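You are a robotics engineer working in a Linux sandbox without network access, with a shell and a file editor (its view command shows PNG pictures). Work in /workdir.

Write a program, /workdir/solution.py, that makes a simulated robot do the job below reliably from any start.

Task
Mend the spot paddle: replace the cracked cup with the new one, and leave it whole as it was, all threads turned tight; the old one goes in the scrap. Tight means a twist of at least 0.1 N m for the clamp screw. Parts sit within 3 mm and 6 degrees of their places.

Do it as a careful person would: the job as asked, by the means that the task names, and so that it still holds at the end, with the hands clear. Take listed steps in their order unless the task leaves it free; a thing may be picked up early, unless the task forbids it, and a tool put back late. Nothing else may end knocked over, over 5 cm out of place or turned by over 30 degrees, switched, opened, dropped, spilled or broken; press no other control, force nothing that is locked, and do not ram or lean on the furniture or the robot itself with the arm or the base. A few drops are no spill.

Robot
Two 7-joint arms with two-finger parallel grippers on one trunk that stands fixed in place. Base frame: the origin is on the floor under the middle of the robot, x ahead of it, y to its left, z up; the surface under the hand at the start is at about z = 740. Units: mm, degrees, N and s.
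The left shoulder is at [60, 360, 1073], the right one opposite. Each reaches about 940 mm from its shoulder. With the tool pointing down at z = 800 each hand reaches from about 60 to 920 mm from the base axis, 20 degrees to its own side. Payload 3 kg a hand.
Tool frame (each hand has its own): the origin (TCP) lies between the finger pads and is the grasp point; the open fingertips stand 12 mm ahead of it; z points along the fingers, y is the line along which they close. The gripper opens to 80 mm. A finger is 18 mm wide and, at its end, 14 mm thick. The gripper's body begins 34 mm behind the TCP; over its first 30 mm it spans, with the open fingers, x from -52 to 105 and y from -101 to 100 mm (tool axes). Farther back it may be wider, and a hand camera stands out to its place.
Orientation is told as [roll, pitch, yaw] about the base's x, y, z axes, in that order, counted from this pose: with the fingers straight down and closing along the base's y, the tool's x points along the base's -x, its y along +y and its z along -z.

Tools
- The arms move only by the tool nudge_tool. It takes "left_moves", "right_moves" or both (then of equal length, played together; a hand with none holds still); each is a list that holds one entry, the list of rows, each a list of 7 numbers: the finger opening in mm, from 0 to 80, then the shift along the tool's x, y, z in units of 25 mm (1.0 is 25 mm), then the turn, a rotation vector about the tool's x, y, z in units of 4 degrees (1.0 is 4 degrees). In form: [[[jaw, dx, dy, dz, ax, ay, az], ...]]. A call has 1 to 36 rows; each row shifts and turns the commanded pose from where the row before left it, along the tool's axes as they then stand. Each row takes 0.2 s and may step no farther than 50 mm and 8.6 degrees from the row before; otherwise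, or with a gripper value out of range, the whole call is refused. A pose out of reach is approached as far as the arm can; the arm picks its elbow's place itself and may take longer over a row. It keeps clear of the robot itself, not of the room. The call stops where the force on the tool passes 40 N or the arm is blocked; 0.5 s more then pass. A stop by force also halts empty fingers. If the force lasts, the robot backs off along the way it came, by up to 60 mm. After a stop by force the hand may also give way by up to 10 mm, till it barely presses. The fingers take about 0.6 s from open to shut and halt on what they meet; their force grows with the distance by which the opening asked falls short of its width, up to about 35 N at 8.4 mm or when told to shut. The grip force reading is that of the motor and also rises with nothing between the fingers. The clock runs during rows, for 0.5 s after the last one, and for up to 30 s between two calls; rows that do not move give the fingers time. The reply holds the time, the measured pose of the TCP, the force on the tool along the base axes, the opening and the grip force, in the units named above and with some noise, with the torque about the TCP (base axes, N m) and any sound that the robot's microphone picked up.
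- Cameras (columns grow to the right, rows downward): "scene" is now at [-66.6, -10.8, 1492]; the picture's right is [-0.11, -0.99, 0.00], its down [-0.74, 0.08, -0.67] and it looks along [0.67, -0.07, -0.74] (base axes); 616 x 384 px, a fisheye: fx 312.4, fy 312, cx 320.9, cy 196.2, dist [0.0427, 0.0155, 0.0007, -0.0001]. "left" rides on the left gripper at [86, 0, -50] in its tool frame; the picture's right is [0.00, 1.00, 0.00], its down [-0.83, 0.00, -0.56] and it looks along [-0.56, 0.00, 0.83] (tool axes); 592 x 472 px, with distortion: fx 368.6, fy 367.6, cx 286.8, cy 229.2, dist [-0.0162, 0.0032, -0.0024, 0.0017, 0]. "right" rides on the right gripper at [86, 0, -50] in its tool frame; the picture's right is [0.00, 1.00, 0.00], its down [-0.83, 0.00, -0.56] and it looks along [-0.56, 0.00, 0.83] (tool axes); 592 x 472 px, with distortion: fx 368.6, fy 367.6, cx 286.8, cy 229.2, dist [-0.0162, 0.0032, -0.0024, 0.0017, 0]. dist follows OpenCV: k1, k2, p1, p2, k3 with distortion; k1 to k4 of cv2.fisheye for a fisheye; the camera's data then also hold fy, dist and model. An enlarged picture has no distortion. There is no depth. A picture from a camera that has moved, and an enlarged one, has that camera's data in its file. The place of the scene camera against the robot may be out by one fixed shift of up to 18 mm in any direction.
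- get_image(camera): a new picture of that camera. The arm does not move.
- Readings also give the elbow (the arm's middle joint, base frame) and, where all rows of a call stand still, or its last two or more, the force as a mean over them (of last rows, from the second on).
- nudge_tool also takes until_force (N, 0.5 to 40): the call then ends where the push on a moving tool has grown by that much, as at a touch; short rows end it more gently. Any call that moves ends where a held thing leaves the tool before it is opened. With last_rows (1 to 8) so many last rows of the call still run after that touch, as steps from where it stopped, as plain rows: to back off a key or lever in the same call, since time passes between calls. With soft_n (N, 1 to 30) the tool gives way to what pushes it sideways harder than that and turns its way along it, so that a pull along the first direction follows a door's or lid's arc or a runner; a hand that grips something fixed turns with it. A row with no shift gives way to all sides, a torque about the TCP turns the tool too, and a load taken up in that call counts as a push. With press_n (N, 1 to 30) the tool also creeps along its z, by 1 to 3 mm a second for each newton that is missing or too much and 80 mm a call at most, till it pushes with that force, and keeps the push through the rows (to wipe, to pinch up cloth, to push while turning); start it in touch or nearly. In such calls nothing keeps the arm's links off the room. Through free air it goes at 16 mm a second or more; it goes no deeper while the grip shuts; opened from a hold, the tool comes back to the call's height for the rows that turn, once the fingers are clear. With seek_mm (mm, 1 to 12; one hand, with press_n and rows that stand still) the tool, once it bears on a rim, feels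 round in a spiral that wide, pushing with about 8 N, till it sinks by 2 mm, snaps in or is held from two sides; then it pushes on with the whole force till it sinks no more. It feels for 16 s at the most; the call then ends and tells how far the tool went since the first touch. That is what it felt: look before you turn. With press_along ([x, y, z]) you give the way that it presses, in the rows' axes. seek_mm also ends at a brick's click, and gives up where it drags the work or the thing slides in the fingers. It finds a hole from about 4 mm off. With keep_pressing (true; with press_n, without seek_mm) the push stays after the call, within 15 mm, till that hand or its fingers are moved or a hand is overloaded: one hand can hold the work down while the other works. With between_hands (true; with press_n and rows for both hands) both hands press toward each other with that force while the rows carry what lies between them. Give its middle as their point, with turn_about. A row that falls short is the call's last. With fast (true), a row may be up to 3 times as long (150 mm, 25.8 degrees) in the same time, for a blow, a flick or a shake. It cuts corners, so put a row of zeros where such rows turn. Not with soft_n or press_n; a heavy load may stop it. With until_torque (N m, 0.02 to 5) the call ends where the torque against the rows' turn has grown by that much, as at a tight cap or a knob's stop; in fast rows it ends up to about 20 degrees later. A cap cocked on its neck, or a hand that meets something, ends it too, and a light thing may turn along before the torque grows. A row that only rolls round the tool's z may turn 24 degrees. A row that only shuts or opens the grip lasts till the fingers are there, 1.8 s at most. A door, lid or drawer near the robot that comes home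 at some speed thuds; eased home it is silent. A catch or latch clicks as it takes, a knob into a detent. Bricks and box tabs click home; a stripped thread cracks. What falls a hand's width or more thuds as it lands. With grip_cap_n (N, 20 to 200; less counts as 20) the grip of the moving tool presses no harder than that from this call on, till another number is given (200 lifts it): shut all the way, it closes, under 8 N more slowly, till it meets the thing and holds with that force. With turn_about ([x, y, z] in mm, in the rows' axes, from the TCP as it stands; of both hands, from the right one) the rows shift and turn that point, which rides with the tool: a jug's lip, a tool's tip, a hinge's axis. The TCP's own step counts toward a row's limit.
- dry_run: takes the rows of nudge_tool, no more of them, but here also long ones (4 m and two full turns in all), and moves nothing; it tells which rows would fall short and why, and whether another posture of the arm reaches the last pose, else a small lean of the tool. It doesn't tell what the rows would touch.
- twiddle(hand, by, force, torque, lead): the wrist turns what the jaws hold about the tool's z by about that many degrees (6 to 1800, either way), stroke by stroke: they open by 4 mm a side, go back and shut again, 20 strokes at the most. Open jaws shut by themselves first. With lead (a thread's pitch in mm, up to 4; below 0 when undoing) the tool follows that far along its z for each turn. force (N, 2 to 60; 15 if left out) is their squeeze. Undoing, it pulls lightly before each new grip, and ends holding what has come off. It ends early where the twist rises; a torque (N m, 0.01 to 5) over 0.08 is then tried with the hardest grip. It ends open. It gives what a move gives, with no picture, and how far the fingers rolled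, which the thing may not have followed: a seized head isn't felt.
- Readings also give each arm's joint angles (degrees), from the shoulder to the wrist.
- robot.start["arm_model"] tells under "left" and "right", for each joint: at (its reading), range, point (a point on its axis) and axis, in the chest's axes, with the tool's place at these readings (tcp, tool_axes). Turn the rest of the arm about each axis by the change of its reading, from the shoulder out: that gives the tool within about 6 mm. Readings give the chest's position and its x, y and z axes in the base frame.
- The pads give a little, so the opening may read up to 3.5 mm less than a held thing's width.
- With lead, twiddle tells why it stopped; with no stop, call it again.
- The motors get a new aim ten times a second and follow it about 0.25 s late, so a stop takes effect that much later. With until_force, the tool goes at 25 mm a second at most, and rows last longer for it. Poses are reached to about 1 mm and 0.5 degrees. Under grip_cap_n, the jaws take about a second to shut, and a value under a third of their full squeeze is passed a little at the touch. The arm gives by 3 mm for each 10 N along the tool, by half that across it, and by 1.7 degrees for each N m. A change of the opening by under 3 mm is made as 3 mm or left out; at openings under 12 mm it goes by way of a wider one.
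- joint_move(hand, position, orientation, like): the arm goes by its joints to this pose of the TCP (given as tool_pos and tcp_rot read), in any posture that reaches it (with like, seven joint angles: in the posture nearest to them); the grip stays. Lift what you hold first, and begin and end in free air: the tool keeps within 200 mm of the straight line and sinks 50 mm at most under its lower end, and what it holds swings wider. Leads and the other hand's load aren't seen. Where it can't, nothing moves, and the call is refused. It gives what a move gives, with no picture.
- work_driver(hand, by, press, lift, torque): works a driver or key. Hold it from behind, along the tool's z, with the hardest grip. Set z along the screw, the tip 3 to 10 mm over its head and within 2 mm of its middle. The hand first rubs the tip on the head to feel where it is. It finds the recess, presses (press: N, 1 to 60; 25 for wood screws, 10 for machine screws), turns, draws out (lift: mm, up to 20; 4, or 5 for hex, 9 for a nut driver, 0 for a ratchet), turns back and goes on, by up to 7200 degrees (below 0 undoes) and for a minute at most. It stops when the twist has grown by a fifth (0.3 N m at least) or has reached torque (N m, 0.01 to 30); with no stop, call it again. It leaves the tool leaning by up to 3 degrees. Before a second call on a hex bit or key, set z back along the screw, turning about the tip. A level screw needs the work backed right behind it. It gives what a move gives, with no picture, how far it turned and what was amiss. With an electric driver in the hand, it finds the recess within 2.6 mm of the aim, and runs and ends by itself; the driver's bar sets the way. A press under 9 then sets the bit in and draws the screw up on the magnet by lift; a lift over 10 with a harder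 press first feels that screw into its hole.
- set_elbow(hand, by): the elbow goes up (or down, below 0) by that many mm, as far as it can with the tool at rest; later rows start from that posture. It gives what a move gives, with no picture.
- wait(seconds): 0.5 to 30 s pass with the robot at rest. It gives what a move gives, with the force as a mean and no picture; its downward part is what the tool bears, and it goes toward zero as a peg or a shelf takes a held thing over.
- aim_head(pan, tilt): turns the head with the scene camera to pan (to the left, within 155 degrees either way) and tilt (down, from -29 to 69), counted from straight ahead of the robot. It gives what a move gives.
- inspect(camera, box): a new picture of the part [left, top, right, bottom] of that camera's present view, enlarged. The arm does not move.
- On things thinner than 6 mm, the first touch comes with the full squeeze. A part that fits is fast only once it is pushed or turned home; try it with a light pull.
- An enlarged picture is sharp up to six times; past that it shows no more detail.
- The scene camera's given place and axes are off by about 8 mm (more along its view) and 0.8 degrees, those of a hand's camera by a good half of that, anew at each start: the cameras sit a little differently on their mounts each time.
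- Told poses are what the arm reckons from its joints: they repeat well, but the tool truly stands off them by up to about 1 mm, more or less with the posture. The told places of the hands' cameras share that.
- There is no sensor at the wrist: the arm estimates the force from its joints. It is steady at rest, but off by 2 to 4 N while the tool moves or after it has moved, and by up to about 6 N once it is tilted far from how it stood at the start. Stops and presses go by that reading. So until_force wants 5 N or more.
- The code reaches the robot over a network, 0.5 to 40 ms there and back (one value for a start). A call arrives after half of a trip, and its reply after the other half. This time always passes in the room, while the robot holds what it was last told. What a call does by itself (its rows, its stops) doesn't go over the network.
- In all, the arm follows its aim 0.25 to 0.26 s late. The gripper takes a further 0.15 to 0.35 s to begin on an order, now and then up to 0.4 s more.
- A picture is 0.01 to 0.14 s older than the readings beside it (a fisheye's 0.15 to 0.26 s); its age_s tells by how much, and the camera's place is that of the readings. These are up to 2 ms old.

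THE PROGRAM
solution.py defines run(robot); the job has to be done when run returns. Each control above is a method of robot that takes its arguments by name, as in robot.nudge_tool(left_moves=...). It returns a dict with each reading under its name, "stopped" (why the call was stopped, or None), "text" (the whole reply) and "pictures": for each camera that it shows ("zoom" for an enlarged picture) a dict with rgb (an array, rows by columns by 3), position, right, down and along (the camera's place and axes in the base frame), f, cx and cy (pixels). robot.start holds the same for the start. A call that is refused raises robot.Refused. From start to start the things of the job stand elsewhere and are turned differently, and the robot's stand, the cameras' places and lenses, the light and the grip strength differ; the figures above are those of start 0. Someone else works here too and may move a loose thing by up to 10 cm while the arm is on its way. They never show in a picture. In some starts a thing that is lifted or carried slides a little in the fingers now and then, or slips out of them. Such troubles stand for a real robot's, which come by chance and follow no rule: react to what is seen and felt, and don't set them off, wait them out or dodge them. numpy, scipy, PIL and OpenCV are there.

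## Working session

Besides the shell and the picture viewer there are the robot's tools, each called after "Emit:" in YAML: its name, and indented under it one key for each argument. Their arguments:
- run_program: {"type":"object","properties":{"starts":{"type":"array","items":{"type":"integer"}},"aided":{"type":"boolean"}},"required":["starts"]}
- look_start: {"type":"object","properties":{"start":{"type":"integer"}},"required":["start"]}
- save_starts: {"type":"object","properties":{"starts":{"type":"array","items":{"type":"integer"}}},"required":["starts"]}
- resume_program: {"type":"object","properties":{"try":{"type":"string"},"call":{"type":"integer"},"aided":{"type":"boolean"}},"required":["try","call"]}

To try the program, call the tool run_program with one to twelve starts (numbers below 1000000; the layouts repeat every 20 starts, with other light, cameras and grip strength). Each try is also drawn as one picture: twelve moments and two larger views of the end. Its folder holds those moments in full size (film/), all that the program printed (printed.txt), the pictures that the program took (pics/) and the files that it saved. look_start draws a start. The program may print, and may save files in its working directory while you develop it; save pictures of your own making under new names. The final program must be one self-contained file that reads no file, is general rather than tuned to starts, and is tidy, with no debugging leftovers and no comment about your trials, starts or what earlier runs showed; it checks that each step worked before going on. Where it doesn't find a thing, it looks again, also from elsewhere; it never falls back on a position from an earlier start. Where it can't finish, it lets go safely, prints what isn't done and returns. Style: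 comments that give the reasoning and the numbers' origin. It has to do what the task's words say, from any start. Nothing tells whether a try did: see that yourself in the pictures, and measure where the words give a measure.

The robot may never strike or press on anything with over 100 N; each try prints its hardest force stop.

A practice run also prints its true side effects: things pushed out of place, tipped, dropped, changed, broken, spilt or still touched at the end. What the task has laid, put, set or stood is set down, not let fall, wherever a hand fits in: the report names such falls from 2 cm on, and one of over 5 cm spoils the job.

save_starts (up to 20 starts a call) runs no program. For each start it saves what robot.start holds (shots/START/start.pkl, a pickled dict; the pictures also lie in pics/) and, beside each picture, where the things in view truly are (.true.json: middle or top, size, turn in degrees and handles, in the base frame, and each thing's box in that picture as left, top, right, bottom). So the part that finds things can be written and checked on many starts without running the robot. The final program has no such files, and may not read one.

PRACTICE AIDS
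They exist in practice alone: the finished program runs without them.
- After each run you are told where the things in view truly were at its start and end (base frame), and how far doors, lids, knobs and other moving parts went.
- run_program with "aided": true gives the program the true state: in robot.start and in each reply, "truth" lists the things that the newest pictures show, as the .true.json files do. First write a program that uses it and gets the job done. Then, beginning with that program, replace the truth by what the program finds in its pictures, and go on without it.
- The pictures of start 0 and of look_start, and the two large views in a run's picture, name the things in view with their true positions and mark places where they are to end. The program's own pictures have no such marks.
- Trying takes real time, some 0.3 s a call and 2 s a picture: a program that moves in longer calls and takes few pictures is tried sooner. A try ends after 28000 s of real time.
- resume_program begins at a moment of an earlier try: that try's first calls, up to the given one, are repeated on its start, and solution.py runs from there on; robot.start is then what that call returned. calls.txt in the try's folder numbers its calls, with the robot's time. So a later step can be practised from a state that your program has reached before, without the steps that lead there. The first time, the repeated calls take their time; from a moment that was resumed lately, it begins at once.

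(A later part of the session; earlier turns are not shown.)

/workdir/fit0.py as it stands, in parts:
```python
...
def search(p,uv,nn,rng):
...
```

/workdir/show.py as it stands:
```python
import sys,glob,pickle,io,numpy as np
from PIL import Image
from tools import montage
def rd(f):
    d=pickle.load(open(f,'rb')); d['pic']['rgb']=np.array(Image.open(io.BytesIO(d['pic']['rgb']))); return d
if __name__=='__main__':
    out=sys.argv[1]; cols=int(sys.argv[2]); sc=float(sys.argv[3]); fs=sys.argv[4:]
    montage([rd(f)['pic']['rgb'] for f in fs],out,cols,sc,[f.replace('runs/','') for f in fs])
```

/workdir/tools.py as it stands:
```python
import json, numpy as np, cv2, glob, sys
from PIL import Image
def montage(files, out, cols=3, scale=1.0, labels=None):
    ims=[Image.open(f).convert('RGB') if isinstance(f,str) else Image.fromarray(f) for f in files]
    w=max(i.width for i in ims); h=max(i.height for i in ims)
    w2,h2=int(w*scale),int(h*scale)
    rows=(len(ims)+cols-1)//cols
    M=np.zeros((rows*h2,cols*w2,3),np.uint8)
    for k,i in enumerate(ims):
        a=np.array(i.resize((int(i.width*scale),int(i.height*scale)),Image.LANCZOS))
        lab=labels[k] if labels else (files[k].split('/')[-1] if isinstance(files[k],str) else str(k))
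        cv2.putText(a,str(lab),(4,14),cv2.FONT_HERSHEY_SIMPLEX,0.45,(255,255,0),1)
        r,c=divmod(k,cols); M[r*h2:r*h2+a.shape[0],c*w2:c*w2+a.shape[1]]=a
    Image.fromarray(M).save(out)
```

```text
truly, at the start (base frame, mm): new cup middle [563.0, 223.0, 765.0], turned 171.0 degrees; clamp bar middle [405.0, -50.0, 801.0], turned -90.0 degrees; screw cover middle [405.0, -50.0, 813.0], turned -90.0 degrees; cracked cup middle [364.0, -50.0, 783.0], turned -90.0 degrees; scrap top [525.0, -190.0, 752.0], turned -90.0 degrees; spot paddle leaflet middle [756.0, -105.0, 873.0], turned -82.0 degrees; red scrap tray middle [525.0, -190.0, 760.0], turned -90.0 degrees; cross screwdriver middle [385.0, -308.0, 763.0], turned 0.0 degrees; spot paddle board middle [435.0, -50.0, 756.0], turned -90.0 degrees; paddle carrier middle [377.0, -50.0, 780.0], turned -90.0 degrees; grey sorting bin middle [900.0, -445.0, 767.0], turned -90.0 degrees
truly, at the end (base frame, mm): new cup middle [563.0, 223.0, 765.0], turned 171.0 degrees; rubber pad strip middle [311.0, 140.0, 758.0], turned -89.0 degrees; clamp bar middle [371.0, 139.0, 760.0], turned -89.0 degrees; clamp screw middle [365.0, -184.0, 763.0], turned 138.0 degrees; clamp screw middle [364.0, -231.0, 763.0], turned 122.0 degrees; screw cover middle [428.0, 139.0, 762.0], turned -90.0 degrees; cracked cup middle [345.0, -59.0, 783.0], turned -84.0 degrees; scrap top [525.0, -190.0, 752.0], turned -90.0 degrees; cross screwdriver middle [385.0, -308.0, 763.0], turned 0.0 degrees; red scrap tray middle [525.0, -190.0, 760.0], turned -90.0 degrees; sponge middle [590.0, 720.0, 820.0]
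truly, parts that move: disinfectant spray trigger turns from 0 (shut) to 22 (open) degrees: -0 at the start, -0 to -0 on the way, -0 at the end
the hardest at 40 N'}
  132 310.7 l [449.1, 430.4, 1020.2] [0.1, -0.2, -0.1] F[0.4, -0.8, 0.2] gap 32.3 0.0 el1382 j7 -26.7  {'stops so far': '1, the hardest at 40 N'}
  134 317.8 r [349.8, -49.6, 839.9] [0.0, 0.0, -179.8] F[0.4, 0.0, -0.9] gap 80.1 0.0 el1372 j7 -118.4  {'stops so far': '1, the hardest at 40 N'}
   T cracked cup [364.0, -50.0, 783.0] -91.0 0
   T paddle carrier [376.0, -50.0, 780.0] -90.0 0
  136 319.1 r [349.7, -49.3, 805.0] [0.1, 0.0, 179.2] F[-2.4, -0.7, 0.7] gap 80.1 0.0 el1352 j7 -107.0  {'stops so far': '1, the hardest at 40 N'}
  137 320.4 r [349.3, -49.6, 795.3] [0.1, 0.0, 179.2] F[-2.4, -1.5, 2.2] gap 80.1 0.0 el1346 j7 -104.8  {'stops so far': '1, the hardest at 40 N'}
  138 322.0 r [349.1, -49.8, 795.4] [0.1, 0.0, 179.0] F[-5.6, -0.2, 1.5] gap 71.5 30.4 el1346 j7 -104.7  {'stops so far': '1, the hardest at 40 N'}
   T cracked cup [364.0, -51.0, 783.0] -89.0 0
  140 323.8 r [349.3, -49.9, 824.7] [0.1, 0.0, 178.9] F[-1.7, 0.1, 0.1] gap 71.5 30.4 el1364 j7 -111.7  {'stops so far': '1, the hardest at 40 N'}
  141 325.3 r [364.9, -63.1, 875.5] [0.0, -0.1, 179.1] F[-1.5, -0.2, 0.9] gap 0.0 19.9 el1387 j7 -132.0 stopped in row 4 (right hand): the held thing left the tool; the commanded pose is now the {'stops so far': '1, the hardest at 40 N'}
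   held cracked cup ([345.0, -59.0, 783.0], -84.0, 0) expected [379.4 -63.3 863.5] 0.0
TROUBLE dropped cracked cup
  144 327.7 l [449.1, 430.3, 1080.4] [0.1, -0.2, -0.1] F[-0.6, 0.2, 0.1] gap 32.3 0.0 el1376 j7 -26.5  {'stops so far': '1, the hardest at 40 N'}
  146 329.4 l [450.0, 429.7, 1020.4] [0.1, -0.2, -0.1] F[0.0, -0.5, 0.1] gap 32.3 0.1 el1382 j7 -26.3  {'stops so far': '1, the hardest at 40 N'}
  148 331.8 r [364.8, -63.3, 935.5] [0.1, -0.1, 179.1] F[-0.8, 0.3, 0.0] gap 0.0 20.9 el1393 j7 -146.2  {'stops so far': '1, the hardest at 40 N'}
  150 337.7 r [450.0, -430.4, 1020.6] [0.1, 0.1, 0.0] F[-0.6, -0.6, 0.7] gap 0.0 20.5 el1368 j7 -32.6  {'stops so far': '1, the hardest at 40 N'}
Traceback (most recent call last):
  File "solution.py", line 311, in run
    shot('scene','endz',[170,95,470,300]); print([(t['name'],t['centre'],t['yaw'],t['tilt']) for t in R.T if 'centre' in t])
                                                                         ~^^^^^^^
KeyError: 'yaw'

start 111: the program crashed; ended at 585 s after 258 calls; force stops 1, the hardest at 52 N; side effects: none; picture: runs/024_start111/film.png
truly, at the start (base frame, mm): new cup middle [545.0, 150.0, 765.0], turned -90.0 degrees; rubber pad strip middle [405.0, -50.0, 794.0], turned -90.0 degrees; clamp bar middle [405.0, -50.0, 801.0], turned -90.0 degrees; screw cover middle [405.0, -50.0, 813.0], turned -90.0 degrees; cracked cup middle [364.0, -50.0, 783.0], turned -90.0 degrees; scrap top [525.0, -190.0, 752.0], turned -90.0 degrees; cross screwdriver middle [385.0, -308.0, 763.0], turned 0.0 degrees; red scrap tray middle [525.0, -190.0, 760.0], turned -90.0 degrees; paddle carrier middle [377.0, -50.0, 780.0], turned -90.0 degrees; spot paddle board middle [435.0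, -50.0, 756.0], turned -90.0 degrees; spot paddle leaflet middle [733.0, -25.0, 873.0], turned -93.0 degrees
truly, at the end (base frame, mm): new cup middle [368.0, -72.0, 783.0], turned -96.0 degrees; rubber pad strip middle [408.0, -76.0, 794.0], turned -96.0 degrees; clamp bar middle [408.0, -76.0, 801.0], turned -95.0 degrees; clamp screw middle [412.0, -40.0, 796.0], turned 166.0 degrees; clamp screw middle [405.0, -112.0, 799.0], turned -27.0 degrees; screw cover middle [326.0, 65.0, 754.0], turned 0.0 degrees; cracked cup middle [526.0, -190.0, 769.0], turned -90.0 degrees; scrap top [525.0, -190.0, 752.0], turned -90.0 degrees; cross screwdriver middle [385.0, -308.0, 763.0], turned 0.0 degrees; red scrap tray middle [525.0, -190.0, 760.0], turned -90.0 degrees; sponge middle [590.0, 720.0, 820.0]; disinfectant spray trigger middle [580.0, 830.0, 979.0], turned to -0.0 degrees (shut 0.0, open 22.0); paddle carrier middle [381.0, -73.0, 780.0], turned -95.0 degrees
truly, parts that move: disinfectant spray trigger turns from 0 (shut) to 22 (open) degrees: -0 at the start, -0 to -0 on the way, -0 at the end
[405.0, -88.0, 800.0], 171.0, 0, [787.0, 814.0]) car -90.0
  241 547.8 r [404.9, -87.4, 822.7] [0.2, -0.2, 130.0] F[0.1, -1.4, 1.8] gap 9.2 39.9 el1350 j7 -64.6  
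   screw first ([405.0, -88.0, 800.0], 91.0, 0, [787.0, 814.0]) car -90.0
  242 548.9 r [405.1, -87.0, 822.4] [0.2, -0.2, 130.0] F[1.4, 0.4, 0.8] gap 18.2 0.1 el1350 j7 -64.6  
  243 549.6 r [404.9, -87.0, 822.4] [-0.2, 0.1, 130.0] F[1.2, 0.1, 2.5] gap 18.2 0.1 el1351 j7 -63.9  
  244 551.0 r [405.1, -87.1, 818.1] [0.0, 0.2, 130.0] F[-2.1, -3.1, 11.6] gap 18.5 1.8 el1348 j7 -63.0  
   touch 0.1 lag 2.6
  245 552.1 r [404.8, -87.1, 820.4] [-0.2, 0.1, 130.0] F[0.3, -1.5, 0.6] gap 18.2 0.1 el1350 j7 -63.4  
  246 553.0 r [405.0, -87.2, 818.7] [-0.2, 0.1, 130.0] F[0.0, -1.1, 0.9] gap 18.2 0.2 el1348 j7 -63.1  
  247 554.1 r [404.7, -87.5, 818.6] [-0.1, 0.1, 130.0] F[-0.9, -2.4, 0.8] gap 9.6 40.3 el1349 j7 -63.1  
  248 564.4 r [404.4, -87.6, 818.3] [0.1, 0.1, 129.9] F[-1.4, -1.5, 0.6] gap 9.6 39.8 el1349 j7 -63.5  
   screw 0 ([404.0, -88.0, 799.0], -150.0, 0, [786.0, 813.0]) car -90.0
  249 573.9 r [404.0, -88.3, 818.5] [0.3, 0.4, 130.0] F[0.2, 0.3, -1.0] gap 9.4 39.9 el1349 j7 -63.3 stopped in row 30 (right hand): the force on the tool passed its limit at 52 N (the readin {'stops so far': '1, the hardest at 52 N'}
TROUBLE strokes
  251 576.3 l [450.1, 430.2, 1080.2] [-0.2, -0.1, -0.1] F[1.0, 0.1, -2.0] gap 33.8 0.0 el1392 j7 -12.8  {'stops so far': '1, the hardest at 52 N'}
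  253 578.0 l [450.4, 430.3, 1020.0] [-0.2, 0.0, -0.1] F[0.0, 0.0, -1.6] gap 33.8 0.0 el1396 j7 -12.7  {'stops so far': '1, the hardest at 52 N'}
  255 579.8 r [404.2, -87.6, 872.4] [0.2, 0.4, 130.0] F[0.5, -1.8, 1.1] gap 0.0 26.6 el1379 j7 -77.6 stopped in row 7 (right hand): the held thing left the tool; the commanded pose is now the {'stops so far': '1, the hardest at 52 N'}
  257 584.7 r [449.8, -430.6, 1020.0] [-0.1, -0.1, -0.2] F[1.0, -0.7, -0.9] gap 0.0 27.7 el1364 j7 -33.5  {'stops so far': '1, the hardest at 52 N'}
Traceback (most recent call last):
  File "solution.py", line 311, in run
    shot('scene','endz',[170,95,470,300]); print([(t['name'],t['centre'],t['yaw'],t['tilt']) for t in R.T if 'centre' in t])
                                                                         ~^^^^^^^
KeyError: 'yaw'

start 112: the program crashed; ended at 656 s after 265 calls; force stops 2, the hardest at 42 N; side effects: none; picture: runs/024_start112/film.png
truly, at the start (base frame, mm): new cup middle [535.0, 118.0, 765.0], turned -173.0 degrees; clamp bar middle [405.0, 0.0, 801.0], turned -90.0 degrees; screw cover middle [405.0, 0.0, 813.0], turned -90.0 degrees; cracked cup middle [364.0, 0.0, 783.0], turned -90.0 degrees; scrap top [525.0, -140.0, 752.0], turned -90.0 degrees; spot paddle leaflet middle [760.0, -50.0, 873.0], turned -87.0 degrees; red scrap tray middle [525.0, -140.0, 760.0], turned -90.0 degrees; cross screwdriver middle [385.0, -258.0, 763.0], turned 0.0 degrees; paddle carrier middle [377.0, 0.0, 780.0], turned -90.0 degrees; spot paddle board middle [435.0, 0.0, 756.0], turned -90.0 degrees
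truly, at the end (base frame, mm): new cup middle [365.0, -14.0, 783.0], turned -92.0 degrees; rubber pad strip middle [405.0, -16.0, 794.0], turned -93.0 degrees; clamp bar middle [405.0, -16.0, 801.0], turned -93.0 degrees; clamp screw middle [408.0, 20.0, 796.0], turned 162.0 degrees; clamp screw middle [404.0, -51.0, 796.0], turned 150.0 degrees; screw cover middle [428.0, 189.0, 762.0], turned -90.0 degrees; cracked cup middle [527.0, -138.0, 769.0], turned -91.0 degrees; scrap top [525.0, -140.0, 752.0], turned -90.0 degrees; cross screwdriver middle [385.0, -258.0, 763.0], turned 0.0 degrees; red scrap tray middle [525.0, -140.0, 760.0], turned -90.0 degrees; sponge middle [590.0, 770.0, 820.0]
6.3, 818.2] [0.3, 0.1, 130.0] F[-2.6, -0.8, -0.8] gap 9.6 38.3 el1331 j7 -56.1  {'stops so far': '1, the hardest at 40 N'}
   screw 2 ([403.0, -36.0, 798.0], 101.0, 0, [785.0, 812.0]) car -90.0
  252 605.6 r [402.8, -36.8, 817.9] [0.2, 0.1, 130.2] F[-2.5, -3.7, -0.8] gap 9.6 37.8 el1331 j7 -56.1  {'stops so far': '1, the hardest at 40 N'}
   screw 3 ([403.0, -37.0, 797.0], -140.0, 0, [784.0, 811.0]) car -90.0
  253 615.1 r [402.9, -36.3, 818.3] [0.2, 0.1, 130.1] F[-3.2, -1.9, -0.9] gap 9.2 38.4 el1331 j7 -56.2  {'stops so far': '1, the hardest at 40 N'}
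   screw 4 ([404.0, -37.0, 797.0], -20.0, 0, [783.0, 810.0]) car -90.0
  254 625.2 r [402.7, -36.4, 818.3] [0.2, 0.1, 130.1] F[-2.5, -0.7, 1.3] gap 9.2 38.0 el1331 j7 -55.9  {'stops so far': '1, the hardest at 40 N'}
   screw 5 ([403.0, -37.0, 796.0], 165.0, 0, [783.0, 810.0]) car -90.0
  255 635.2 r [403.5, -36.8, 817.9] [0.4, 0.1, 130.0] F[-4.0, -2.2, 1.9] gap 9.2 37.6 el1331 j7 -56.3  {'stops so far': '1, the hardest at 40 N'}
   screw 6 ([404.0, -37.0, 796.0], 155.0, 0, [783.0, 810.0]) car -90.0
  256 644.9 r [403.1, -37.0, 818.7] [0.4, 0.1, 130.0] F[0.1, 0.9, -0.4] gap 8.9 37.5 el1332 j7 -56.4 stopped in row 30 (right hand): the force on the tool passed its limit at 42 N (the readin {'stops so far': '2, the hardest at 42 N'}
TROUBLE strokes
  258 647.3 l [448.9, 430.2, 1080.1] [0.1, 0.1, -0.1] F[1.1, 0.0, -0.6] gap 33.7 0.0 el1370 j7 -29.1  {'stops so far': '2, the hardest at 42 N'}
  260 649.1 l [450.1, 430.3, 1020.2] [0.1, 0.1, -0.1] F[0.1, -0.3, 0.8] gap 33.7 0.1 el1376 j7 -29.1  {'stops so far': '2, the hardest at 42 N'}
  262 650.7 r [402.3, -36.9, 861.1] [0.4, 0.1, 130.0] F[0.7, 2.1, -1.4] gap 0.0 29.1 el1356 j7 -63.4 stopped in row 6 (right hand): the held thing left the tool; the commanded pose is now the {'stops so far': '2, the hardest at 42 N'}
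  264 655.8 r [449.9, -429.9, 1019.5] [0.2, -0.2, 0.2] F[0.6, 1.3, -1.0] gap 0.0 29.2 el1359 j7 14.6  {'stops so far': '2, the hardest at 42 N'}
Traceback (most recent call last):
  File "solution.py", line 311, in run
    shot('scene','endz',[170,95,470,300]); print([(t['name'],t['centre'],t['yaw'],t['tilt']) for t in R.T if 'centre' in t])
                                                                         ~^^^^^^^
KeyError: 'yaw'
```

```bash
cd /workdir/runs; for d in 024_*; do echo "== $d"; grep -n -B3 -A2 "passed its limit" $d/printed.txt | cut -c1-150 | head -14; done 2>&1 | grep -v "^--" | head -130
```

```text
== 024_start101
== 024_start102
== 024_start103
308-   screw 4 ([404.0, -38.0, 797.0], -21.0, 0, [783.0, 810.0]) car -91.0
309-  253 622.3 r [404.3, -38.0, 819.1] [0.3, 0.0, 129.9] F[-3.6, -1.8, -1.4] gap 9.4 27.9 el1332 j7 -56.7  
310-   screw 5 ([404.0, -38.0, 796.0], 170.0, 0, [783.0, 810.0]) car -91.0
311:  254 625.7 r [403.8, -37.9, 819.1] [0.1, 0.2, 130.1] F[-0.3, 1.4, -1.7] gap 9.4 28.0 el1333 j7 -56.7 stopped in row 10 (right hand): the force on
312-TROUBLE strokes
313-  256 627.9 l [450.4, 430.4, 1079.3] [0.0, 0.0, -0.2] F[-0.3, 0.4, -0.6] gap 34.1 0.0 el1378 j7 -25.7  {'stops so far': '1, the hardest at 40 N'}
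== 024_start104
308-   screw 3 ([505.0, -136.0, 797.0], -156.0, 0, [784.0, 811.0]) car -91.0
309-  252 606.9 r [504.6, -135.9, 819.4] [0.2, 0.1, 130.1] F[-2.7, -2.4, 1.4] gap 9.1 35.0 el1322 j7 -73.6  
310-   screw 4 ([504.0, -136.0, 797.0], -31.0, 0, [783.0, 810.0]) car -91.0
311:  253 610.6 r [504.1, -135.8, 819.3] [0.0, -0.2, 130.1] F[1.2, 0.4, -0.6] gap 9.1 34.6 el1322 j7 -74.0 stopped in row 10 (right hand): the force o
312-TROUBLE strokes
313-  255 613.0 l [449.4, 429.8, 1079.5] [0.2, -0.3, -0.1] F[0.4, -1.0, -2.3] gap 33.8 0.1 el1390 j7 -14.5  {'stops so far': '1, the hardest at 40 N'}
== 024_start105
== 024_start106
== 024_start107
113-  94 254.9 r [415.4, -180.4, 828.7] [-0.1, 0.1, 89.9] F[0.1, -0.2, 0.5] gap 9.2 40.4 el1368 j7 -37.5  
114-   screw held ([415.0, -181.0, 806.0], 138.0, 0, [793.0, 820.0]) car -90.0
115-  97 255.9 r [414.5, -180.2, 812.0] [-0.1, 0.1, 90.0] F[-0.8, -0.5, 1.1] gap 9.2 39.8 el1358 j7 -32.2  
116:  98 259.5 r [415.2, -180.4, 786.1] [-0.1, 0.1, 89.9] F[-1.0, -1.6, 2.7] gap 9.2 39.6 el1341 j7 -25.0 stopped in row 14 (right hand): the force on
117-   in 0.2
118:  99 260.2 r [415.1, -180.3, 786.4] [-0.1, 0.1, 89.9] F[-0.5, -0.6, 0.5] gap 19.2 0.1 el1341 j7 -25.1 stopped in row 1 (right hand): the force on 
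119-  100 262.1 r [415.0, -180.2, 826.0] [-0.2, 0.0, 90.0] F[-0.7, 0.1, 0.8] gap 18.2 0.0 el1367 j7 -37.1  {'stops so far': '2, the hardest at 55 N'}
120-   screw parked ([414.0, -181.0, 763.0], 115.0, 0, [750.0, 777.0]) car -90.0
== 024_start108
== 024_start109
115-  97 257.0 r [414.5, -179.2, 812.0] [0.1, -0.1, 89.8] F[1.1, 0.6, 1.2] gap 9.2 43.7 el1357 j7 -32.1  
116-  98 260.3 r [414.8, -180.3, 785.9] [0.1, 0.0, 89.8] F[-0.4, 1.6, -0.4] gap 9.2 42.5 el1340 j7 -25.2  
117-   in 0.0
118:  99 260.9 r [414.9, -180.4, 786.0] [0.3, 0.0, 89.8] F[0.7, 1.0, -1.1] gap 19.2 0.0 el1340 j7 -25.5 stopped in row 1 (right hand): the force on th
119-  100 262.8 r [414.9, -180.0, 826.0] [0.2, 0.0, 89.8] F[0.5, 1.1, -1.7] gap 19.2 0.0 el1366 j7 -37.1  {'stops so far': '1, the hardest at 40 N'}
120-   screw parked ([415.0, -180.0, 763.0], 135.0, 0, [750.0, 777.0]) car -90.0
== 024_start110
113-  94 255.2 r [365.2, -229.3, 829.1] [0.0, 0.1, 89.9] F[-1.2, 1.9, 0.1] gap 9.2 29.7 el1391 j7 -71.4  
114-   screw held ([365.0, -230.0, 806.0], 122.0, 0, [793.0, 820.0]) car -90.0
115-  97 256.2 r [365.5, -230.6, 812.1] [0.0, 0.1, 89.8] F[-1.4, 0.9, 1.6] gap 9.2 29.7 el1383 j7 -52.2  
116:  98 259.8 r [364.5, -230.5, 785.8] [0.0, 0.2, 89.8] F[-0.9, 1.8, 1.0] gap 9.2 30.0 el1366 j7 -33.7 stopped in row 14 (right hand): the force on t
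117-   in -0.1
118-  99 260.9 r [364.5, -230.5, 785.7] [0.0, 0.2, 89.8] F[-1.3, 1.5, 1.2] gap 18.3 0.1 el1366 j7 -33.6  {'stops so far': '1, the hardest at 40 N'}
== 024_start111
298-  247 554.1 r [404.7, -87.5, 818.6] [-0.1, 0.1, 130.0] F[-0.9, -2.4, 0.8] gap 9.6 40.3 el1349 j7 -63.1  
299-  248 564.4 r [404.4, -87.6, 818.3] [0.1, 0.1, 129.9] F[-1.4, -1.5, 0.6] gap 9.6 39.8 el1349 j7 -63.5  
300-   screw 0 ([404.0, -88.0, 799.0], -150.0, 0, [786.0, 813.0]) car -90.0
301:  249 573.9 r [404.0, -88.3, 818.5] [0.3, 0.4, 130.0] F[0.2, 0.3, -1.0] gap 9.4 39.9 el1349 j7 -63.3 stopped in row 30 (right hand): the force on 
302-TROUBLE strokes
303-  251 576.3 l [450.1, 430.2, 1080.2] [-0.2, -0.1, -0.1] F[1.0, 0.1, -2.0] gap 33.8 0.0 el1392 j7 -12.8  {'stops so far': '1, the hardest at 52 N'}
== 024_start112
38-  40 60.5 l [428.3, 188.6, 810.2] [-0.1, 0.0, -90.1] F[-0.5, -0.5, 0.7] gap 21.1 37.9 el1366 j7 -52.9  
39-   held screw cover ([428.0, 189.0, 802.0], -90.0, 0) expected [428.3 188.6 802.2] 21.1
40-  42 61.9 l [428.5, 188.8, 776.0] [-0.1, 0.0, -90.1] F[-0.9, 0.5, 1.4] gap 21.1 38.4 el1346 j7 -46.5  
41:  43 63.4 l [428.4, 188.7, 770.2] [-0.1, 0.1, -90.2] F[0.0, -0.1, 0.2] gap 21.1 38.1 el1343 j7 -45.6 stopped in row 4 (left hand): the force on the
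42-   lag 0.0
43-  44 64.6 l [428.4, 188.7, 770.2] [-0.1, 0.1, -90.2] F[0.1, -0.6, 0.6] gap 36.0 0.1 el1343 j7 -45.6  {'stops so far': '1, the hardest at 40 N'}
311-   screw 5 ([403.0, -37.0, 796.0], 165.0, 0, [783.0, 810.0]) car -90.0
312-  255 635.2 r [403.5, -36.8, 817.9] [0.4, 0.1, 130.0] F[-4.0, -2.2, 1.9] gap 9.2 37.6 el1331 j7 -56.3  {'stops so far': '1, the hardest at 40 N'}
313-   screw 6 ([404.0, -37.0, 796.0], 155.0, 0, [783.0, 810.0]) car -90.0
314:  256 644.9 r [403.1, -37.0, 818.7] [0.4, 0.1, 130.0] F[0.1, 0.9, -0.4] gap 8.9 37.5 el1332 j7 -56.4 stopped in row 30 (right hand): the force on 
315-TROUBLE strokes
316-  258 647.3 l [448.9, 430.2, 1080.1] [0.1, 0.1, -0.1] F[1.1, 0.0, -0.6] gap 33.7 0.0 el1370 j7 -29.1  {'stops so far': '2, the hardest at 42 N'}
```

```bash
cd /workdir/runs; for d in 024_*; do echo "== $d"; grep  "SLID\|MOVED\|MISS\|heard" $d/printed.txt | sed 's/F\[.*j7//' | cut -c1-130; done
```

```text
== 024_start101
  36 53.6 l [505.3, -49.6, 828.6] [0.0, -0.1, -89.9]  -31.8  {'heard': 'pop'}
   SLID new cup [ 0.7 -0.6 -4.1] 1
   SLID new cup [ 1.1  0.3 -4.1] 1
   MOVED new cup [505. -50. 789.   0.   0.   0.] [481.9 -56.  789.    0.    0.  -10. ]
== 024_start102
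  35 50.9 l [555.1, 50.0, 826.6] [0.1, -0.2, -89.9]  -41.5  {'heard': 'pop'}
   SLID rubber pad strip [-1.6  1.  -0.7] 1
== 024_start103
  32 50.3 l [404.7, -0.2, 820.6] [-0.2, 0.1, -90.1]  -28.7  {'heard': 'pop'}
== 024_start104
  35 51.6 l [504.7, -99.9, 826.8] [-0.1, 0.0, -89.7]  -26.4  {'heard': 'pop'}
   SLID new cup [-0.1 -0.3 10.1] 9
   SLID new cup [ 0.4  0.1 10.1] 9
== 024_start105
  36 54.0 l [405.2, -50.4, 828.8] [0.1, 0.1, -90.1]  -19.2  {'heard': 'pop'}
   SLID screw cover [ 0.4  1.9 -2.8] 2
   SLID screw cover [ 0.8  1.5 -3.1] 2
   MOVED screw cover [404. -50. 807.   0.   0.   0.] [406. -48. 810.   0.   0.   0.]
== 024_start106
  36 52.4 l [455.1, -50.3, 828.2] [0.0, 0.0, -90.0]  -22.8  {'heard': 'pop'}
  278 669.9 l [455.6, -49.7, 821.0] [0.2, -0.1, -90.0]  -20.8  {'heard': 'snap'}
== 024_start107
  36 52.7 l [455.0, 0.1, 828.4] [-0.1, 0.0, -90.1]  -32.1  {'heard': 'pop'}
== 024_start108
  36 51.6 l [505.3, -99.8, 828.4] [-0.1, 0.2, -90.1]  -26.6  {'heard': 'pop'}
== 024_start109
  36 52.4 l [454.7, 0.2, 828.3] [0.1, -0.2, -90.1]  -31.9  {'heard': 'pop'}
   SLID rubber pad strip [-0.3 -0.2 -1.8] 3
== 024_start110
  35 52.0 l [406.0, -50.1, 825.9] [-0.1, 0.0, -89.9]  -22.5  {'heard': 'pop'}
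== 024_start111
  36 52.0 l [405.4, -50.0, 827.6] [0.0, 0.0, -89.9]  -24.0  {'heard': 'pop'}
== 024_start112
  35 52.4 l [405.2, -0.0, 826.3] [-0.1, 0.0, -90.1]  -28.0  {'heard': 'pop'}
```

```bash
cd /workdir/runs; python3 - <<'E'
import re,glob
for d in ['023_start100']+sorted(glob.glob('024_*')):
    L=open(d+'/printed.txt').read().split('\n')
    print('==',d)
    for i,l in enumerate(L):
        if l.startswith('   touch') and 'head' not in L[i+1]:
            g=lambda s:re.search(r'\[([^\]]*)\] \[([^\]]*)\]',s)
            z0=float(g(L[i-1]).group(1).split(',')[2])
            zs=[];sc=[];stop='';gf=0
            for k in range(i+4,min(i+21,len(L)-1)):
                if re.match(r'   screw \d',L[k+1]) or 'passed' in L[k]:
                    zs.append(round(float(g(L[k]).group(1).split(',')[2])-z0,1)); gf=re.search(r'gap \S+ (\S+)',L[k]).group(1)
                    if 'passed' in L[k]: stop='STOP'; break
                    sc.append(int(float(re.search(r'\], (\S+),',L[k+1]).group(1))))
            first=[int(float(re.search(r'\], (\S+),',x).group(1))) for x in L[max(0,i-8):i] if x.startswith('   screw in')]
            tot=''
            if first:
                a=[first[0],first[0]-80]+sc; tot=sum((a[j]-a[j+1]+20)%360-20 for j in range(len(a)-1))
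            print(' ',z0,zs,gf,sc[-3:],tot,stop)
E
grep -h -o "passed its limit.*" ../runs/0[01]*/printed.txt | head -3
```

```text
== 023_start100
  819.0 [0.3, 0.4, 0.4, 0.7, 1.1, 0.4, 1.0] 35.8 [15, -105, 147]  
  818.8 [1.5, 1.4, 1.5, 1.1, 0.6, 0.9, 1.0] 36.3 [11, -109, 135]  
  819.0 [1.2, 1.1, 0.9, 1.5, 1.4, 1.4, 1.9, 1.5] 36.3 [-171, -173, -173] 1446 
  819.1 [0.6, 1.3, 1.3, 1.0, 0.9, 1.4, 1.2, 0.9] 35.9 [164, 162, 162] 1449 
== 024_start101
  818.4 [1.3, 1.6, 1.2, 1.6, 1.3, 1.7, 1.3] 29.8 [15, -105, 139]  
  818.3 [1.4, 1.1, 1.4, 0.8, 1.0, 0.9, 0.7] 30.2 [10, -110, 126]  
== 024_start102
  818.1 [1.1, 0.7, 0.8, 1.1, 1.1, 1.1, 0.8] 31.7 [17, -103, 138]  
  818.3 [1.1, 0.7, 0.7, 0.6, 1.2, 1.2, 0.7] 31.9 [11, -111, 129]  
== 024_start103
  818.2 [0.6, 0.9, 0.5, 0.8, 1.0, 1.2, 1.4] 27.8 [11, -108, 133]  
  818.3 [0.9, 1.1, 1.0, 1.0, 1.1, 1.0, 1.4] 27.8 [11, -109, 133]  
  818.3 [1.0, 1.0, 1.1, 1.2, 1.3, 0.9, 1.6, 0.7] 28.0 [158, 154, 153] 1444 
  818.5 [0.9, 0.7, 0.4, 0.3, 0.9, 0.6, 0.6] 28.0 [-141, -21, 170] 1446 STOP
== 024_start104
  818.3 [0.4, 0.8, 0.3, 0.8, 0.3, 0.8, 0.9] 35.0 [10, -112, 150]  
  817.9 [0.9, 1.2, 1.1, 1.1, 1.2, 1.2, 1.3] 34.9 [8, -113, 124]  
  818.3 [0.1, 0.3, 0.3, 0.3, 1.1, 0.6, 0.7, 0.7] 35.3 [-175, 178, 176] 1456 
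  818.3 [0.9, 0.8, 1.0, 0.8, 1.1, 1.0] 34.6 [82, -156, -31] 1272 STOP
== 024_start105
  818.1 [0.5, 0.9, 1.0, 0.7, 0.9, 0.6, 1.0] 33.3 [20, -100, 139]  
  818.2 [0.9, 0.7, 0.6, 0.6, 0.7, 0.6, 0.7] 33.3 [12, -110, 136]  
  818.1 [1.2, 0.9, 0.7, 0.5, 0.5, 0.9, 0.9, 0.9] 32.8 [175, 163, 163] 1461 
  818.2 [1.3, 1.2, 1.3, 1.7, 1.0, 1.3, 1.0, 1.3] 33.7 [169, 168, 167] 1449 
== 024_start106
  818.5 [0.7, 0.8, 0.5, 0.7, 0.9, 1.2, 0.6] 33.3 [10, -110, 133]  
  818.4 [0.7, 1.0, 0.7, 0.8, 0.5, 0.9, 0.5] 33.1 [13, -108, 134]  
  818.5 [0.3, 0.3, 0.5, 0.5, 0.5, 0.4, 0.8, 0.3] 33.2 [173, 164, 161] 1455 
  818.6 [0.7, 0.3, 0.5, 0.6, 0.2, 0.7, 0.5, 0.7] 33.0 [172, 166, 164] 1459 
== 024_start107
  818.1 [1.2, 0.6, 0.6, 0.3, 0.4, 0.8, 0.5] 39.7 [11, -114, 126]  
  818.2 [1.5, 1.1, 1.3, 1.0, 1.3, 1.0, 1.4] 39.9 [17, -105, 136]  
== 024_start108
  818.3 [1.2, 0.8, 0.9, 1.2, 1.0, 0.7, 1.2] 37.4 [16, -105, 135]  
  818.4 [1.6, 0.8, 1.0, 1.6, 1.1, 0.8, 1.3] 36.7 [14, -107, 134]  
  818.4 [0.4, 1.2, 1.2, 1.1, 0.7, 1.2, 1.0, 1.2] 36.7 [169, 168, 167] 1448 
  818.3 [0.7, 0.5, 0.4, 0.6, 1.0, 0.6, 0.6, 1.1] 37.3 [160, 154, 154] 1455 
== 024_start109
  818.1 [0.8, 1.0, 1.1, 0.7, 1.3, 0.6, 1.2] 43.0 [16, -106, 132]  
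  818.1 [1.2, 0.8, 0.9, 0.9, 0.9, 0.5, 0.3] 43.3 [17, -106, 135]  
== 024_start110
  818.2 [0.6, 0.9, 0.1, 0.4, 0.8, 0.4, 1.3] 30.1 [8, -113, 144]  
  818.2 [0.8, 0.7, 0.7, 0.5, 0.8, 0.6, 0.8] 30.1 [10, -111, 127]  
== 024_start111
  818.2 [1.2, 2.0, 1.5, 1.5, 2.1, 1.9, 1.0] 39.6 [13, -106, 142]  
  818.2 [0.9, 0.8, 0.7, 1.3, 1.1, 1.3, 1.0] 40.2 [8, -113, 130]  
  818.3 [1.4, 1.5, 1.4, 1.4, 1.1, 1.2, 0.9, 1.0] 39.8 [174, 173, 173] 1451 
  818.1 [0.2, 0.4] 39.9 [-150] 321 STOP
== 024_start112
  817.7 [1.3, 1.2, 1.4, 1.6, 0.9, 1.0, 0.7] 37.9 [18, -100, 137]  
  817.8 [0.7, 1.0, 0.7, 0.9, 0.6, 1.0, 0.7] 37.9 [16, -105, 140]  
  817.6 [1.1, 0.9, 0.8, 1.3, 1.4, 1.2, 0.4, 1.3] 38.4 [169, 168, 163] 1454 
  818.0 [0.2, 0.0, 0.2, -0.1, 0.3, 0.3, -0.1, 0.7] 37.5 [-20, 165, 155] 1467 STOP
```

```bash
cd /workdir; r=runs/023_start100; python3 - <<'E'
from show import *
import cv2
r='runs/023_start100/'
a=[rd(glob.glob(r+n+'*')[0])['pic']['rgb'] for n in('004','021','008','019','018','036')]
a[2]=cv2.resize(a[2][70:306,130:426],None,fx=2,fy=2,interpolation=cv2.INTER_CUBIC)
a[3]=cv2.resize(a[3][80:316,130:426],None,fx=2,fy=2,interpolation=cv2.INTER_CUBIC)
a[4]=cv2.resize(a[4][120:356,130:426],None,fx=2,fy=2,interpolation=cv2.INTER_CUBIC)
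a[0]=(255*(a[0]/255.)**.6).astype('uint8');a[1]=(255*(a[1]/255.)**.6).astype('uint8')
montage(a,'tmp/a.png',3,1.0)
d=rd(glob.glob(r+'004*')[0]); print({k:v for k,v in d['pic'].items() if k!='rgb'}); print(d['read']); print(d['own'])
d=rd(glob.glob(r+'003*')[0]); print({k:v for k,v in d['pic'].items() if k!='rgb'}); print(d['own'])
E
cat m1.py | head -40
```

```text
{'position': array([ 201.5,   49. , 1121.2]), 'right': array([7.0e-04, 1.0e+00, 2.3e-03]), 'down': array([ 0.8272, -0.0019,  0.562 ]), 'along': array([ 0.562 ,  0.0015, -0.8272]), 'f': 1065.2, 'cx': 727.8, 'cy': -248.3, 'age_s': 0.023}
{'left_tool_pos': [449.8, 430.0, 1020.3], 'left_tcp_rot': [0.0, 0.0, -0.1], 'left_wrist_force': [0.9, 1.0, 0.1], 'left_mean force': [0.66, 0.95, 0.11], 'left_wrist_torque': [-0.24, -0.01, -0.1], 'left_finger_gap': 80.1, 'left_grasp_force': 0.0, 'left_joint angles': [-2.9, -23.0, -7.3, 150.4, -3.6, 52.5, -7.5], 'left_elbow': [12.1, 367.9, 1396.0], 'right_tool_pos': [287.2, 50.0, 1071.3], 'right_tcp_rot': [0.1, 0.0, 0.0], 'right_wrist_force': [1.0, -0.5, -0.5], 'right_mean force': [0.44, -0.3, -0.51], 'right_wrist_torque': [0.19, 0.1, 0.1], 'right_finger_gap': 80.1, 'right_grasp_force': 0.0, 'right_joint angles': [20.3, -17.3, 38.4, 133.3, 12.3, 60.9, 51.4], 'right_elbow': [11.8, -323.1, 1394.2]}
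{}
{'position': array([ 201.6,   49. , 1121.2]), 'right': array([7.0e-04, 1.0e+00, 2.3e-03]), 'down': array([ 0.8272, -0.0019,  0.562 ]), 'along': array([ 0.562 ,  0.0015, -0.8272]), 'f': 368.6, 'cx': 286.8, 'cy': 229.2, 'fy': 367.6, 'dist': array([-0.0162,  0.0032, -0.0024,  0.0017,  0.    ]), 'model': 'radial', 'age_s': 0.04}
{}
from fit0 import *
from tools import montage
pics=[load(f'runs/003_start0/{n}.pkl') for n in 'p1 p2 p3 p4 p1z p2z p3z p4z'.split()]
def model(g,p):
    x,y=g['x'],g['y']
    L=[rect(x-g['bw'],x+g['bw'],y-g['bl'],y+g['bl'],g['bz']),
       rect(x+g['px0'],x+g['px1'],y-g['py'],y+g['py'],g['pz'],20),
       rect(x+g['kx0'],x+g['kx1'],y-g['ky'],y+g['ky'],g['kz']),
       rect(x+g['cx0'],x+g['cx1'],y-g['cy'],y+g['cy'],800),
       rect(x+g['cx0']+g['cw'],x+g['cx1']-g['cw'],y-g['cy']+g['cw'],y+g['cy']-g['cw'],800)]
    B=[(x-g['bw'],x+g['bw'],y-g['bl'],y+g['bl'],792,g['bz']),(x+g['kx0'],x+g['kx1'],y-g['ky'],y+g['ky'],756,g['kz']),(x+g['cx0'],x+g['cx1'],y-g['cy'],y+g['cy'],766,800),(x-18,x+11,y-50,y+50,789,792)]
    return (*cat(L),B)
par=dict(x=456,y=50,bw=11,bl=50,bz=806,px0=-103,px1=47,py=70,pz=754,kx0=-16,kx1=22,ky=52,kz=789,cx0=-93,cx1=-18,cy=36,cw=3)
par,cams=fit(pics,model,par,['x','y'],ranges=(4,3,2))
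par,cams=fit(pics,model,par,[k for k in par if k!='bz'],ranges=(2,1.5,1.2,.8),cams=cams)
montage([draw(p,model,par,cams) for p in pics[2:]],'tmp/m.png',3)
pics=[load(f'runs/002_start0/{n}.pkl') for n in 'p4 p4z p5 p2 p1'.split()]
def model2(g,p):
    x,y=g['x'],g['y']
    L=[rect(x-g['w'],x+g['w'],y-g['l'],y+g['l'],g['z']),circ(x,y+g['h'],g['z'],g['r']),circ(x,y-g['h'],g['z'],g['r'])]
    return (*cat(L),[])
par2,_=fit(pics,model2,dict(x=414,y=-106,w=9,l=32,h=22.5,r=3.4,z=773),'x y w l h r z'.split(),ranges=(3,2,1.2,.8),camfree=False,cams=cams)
```

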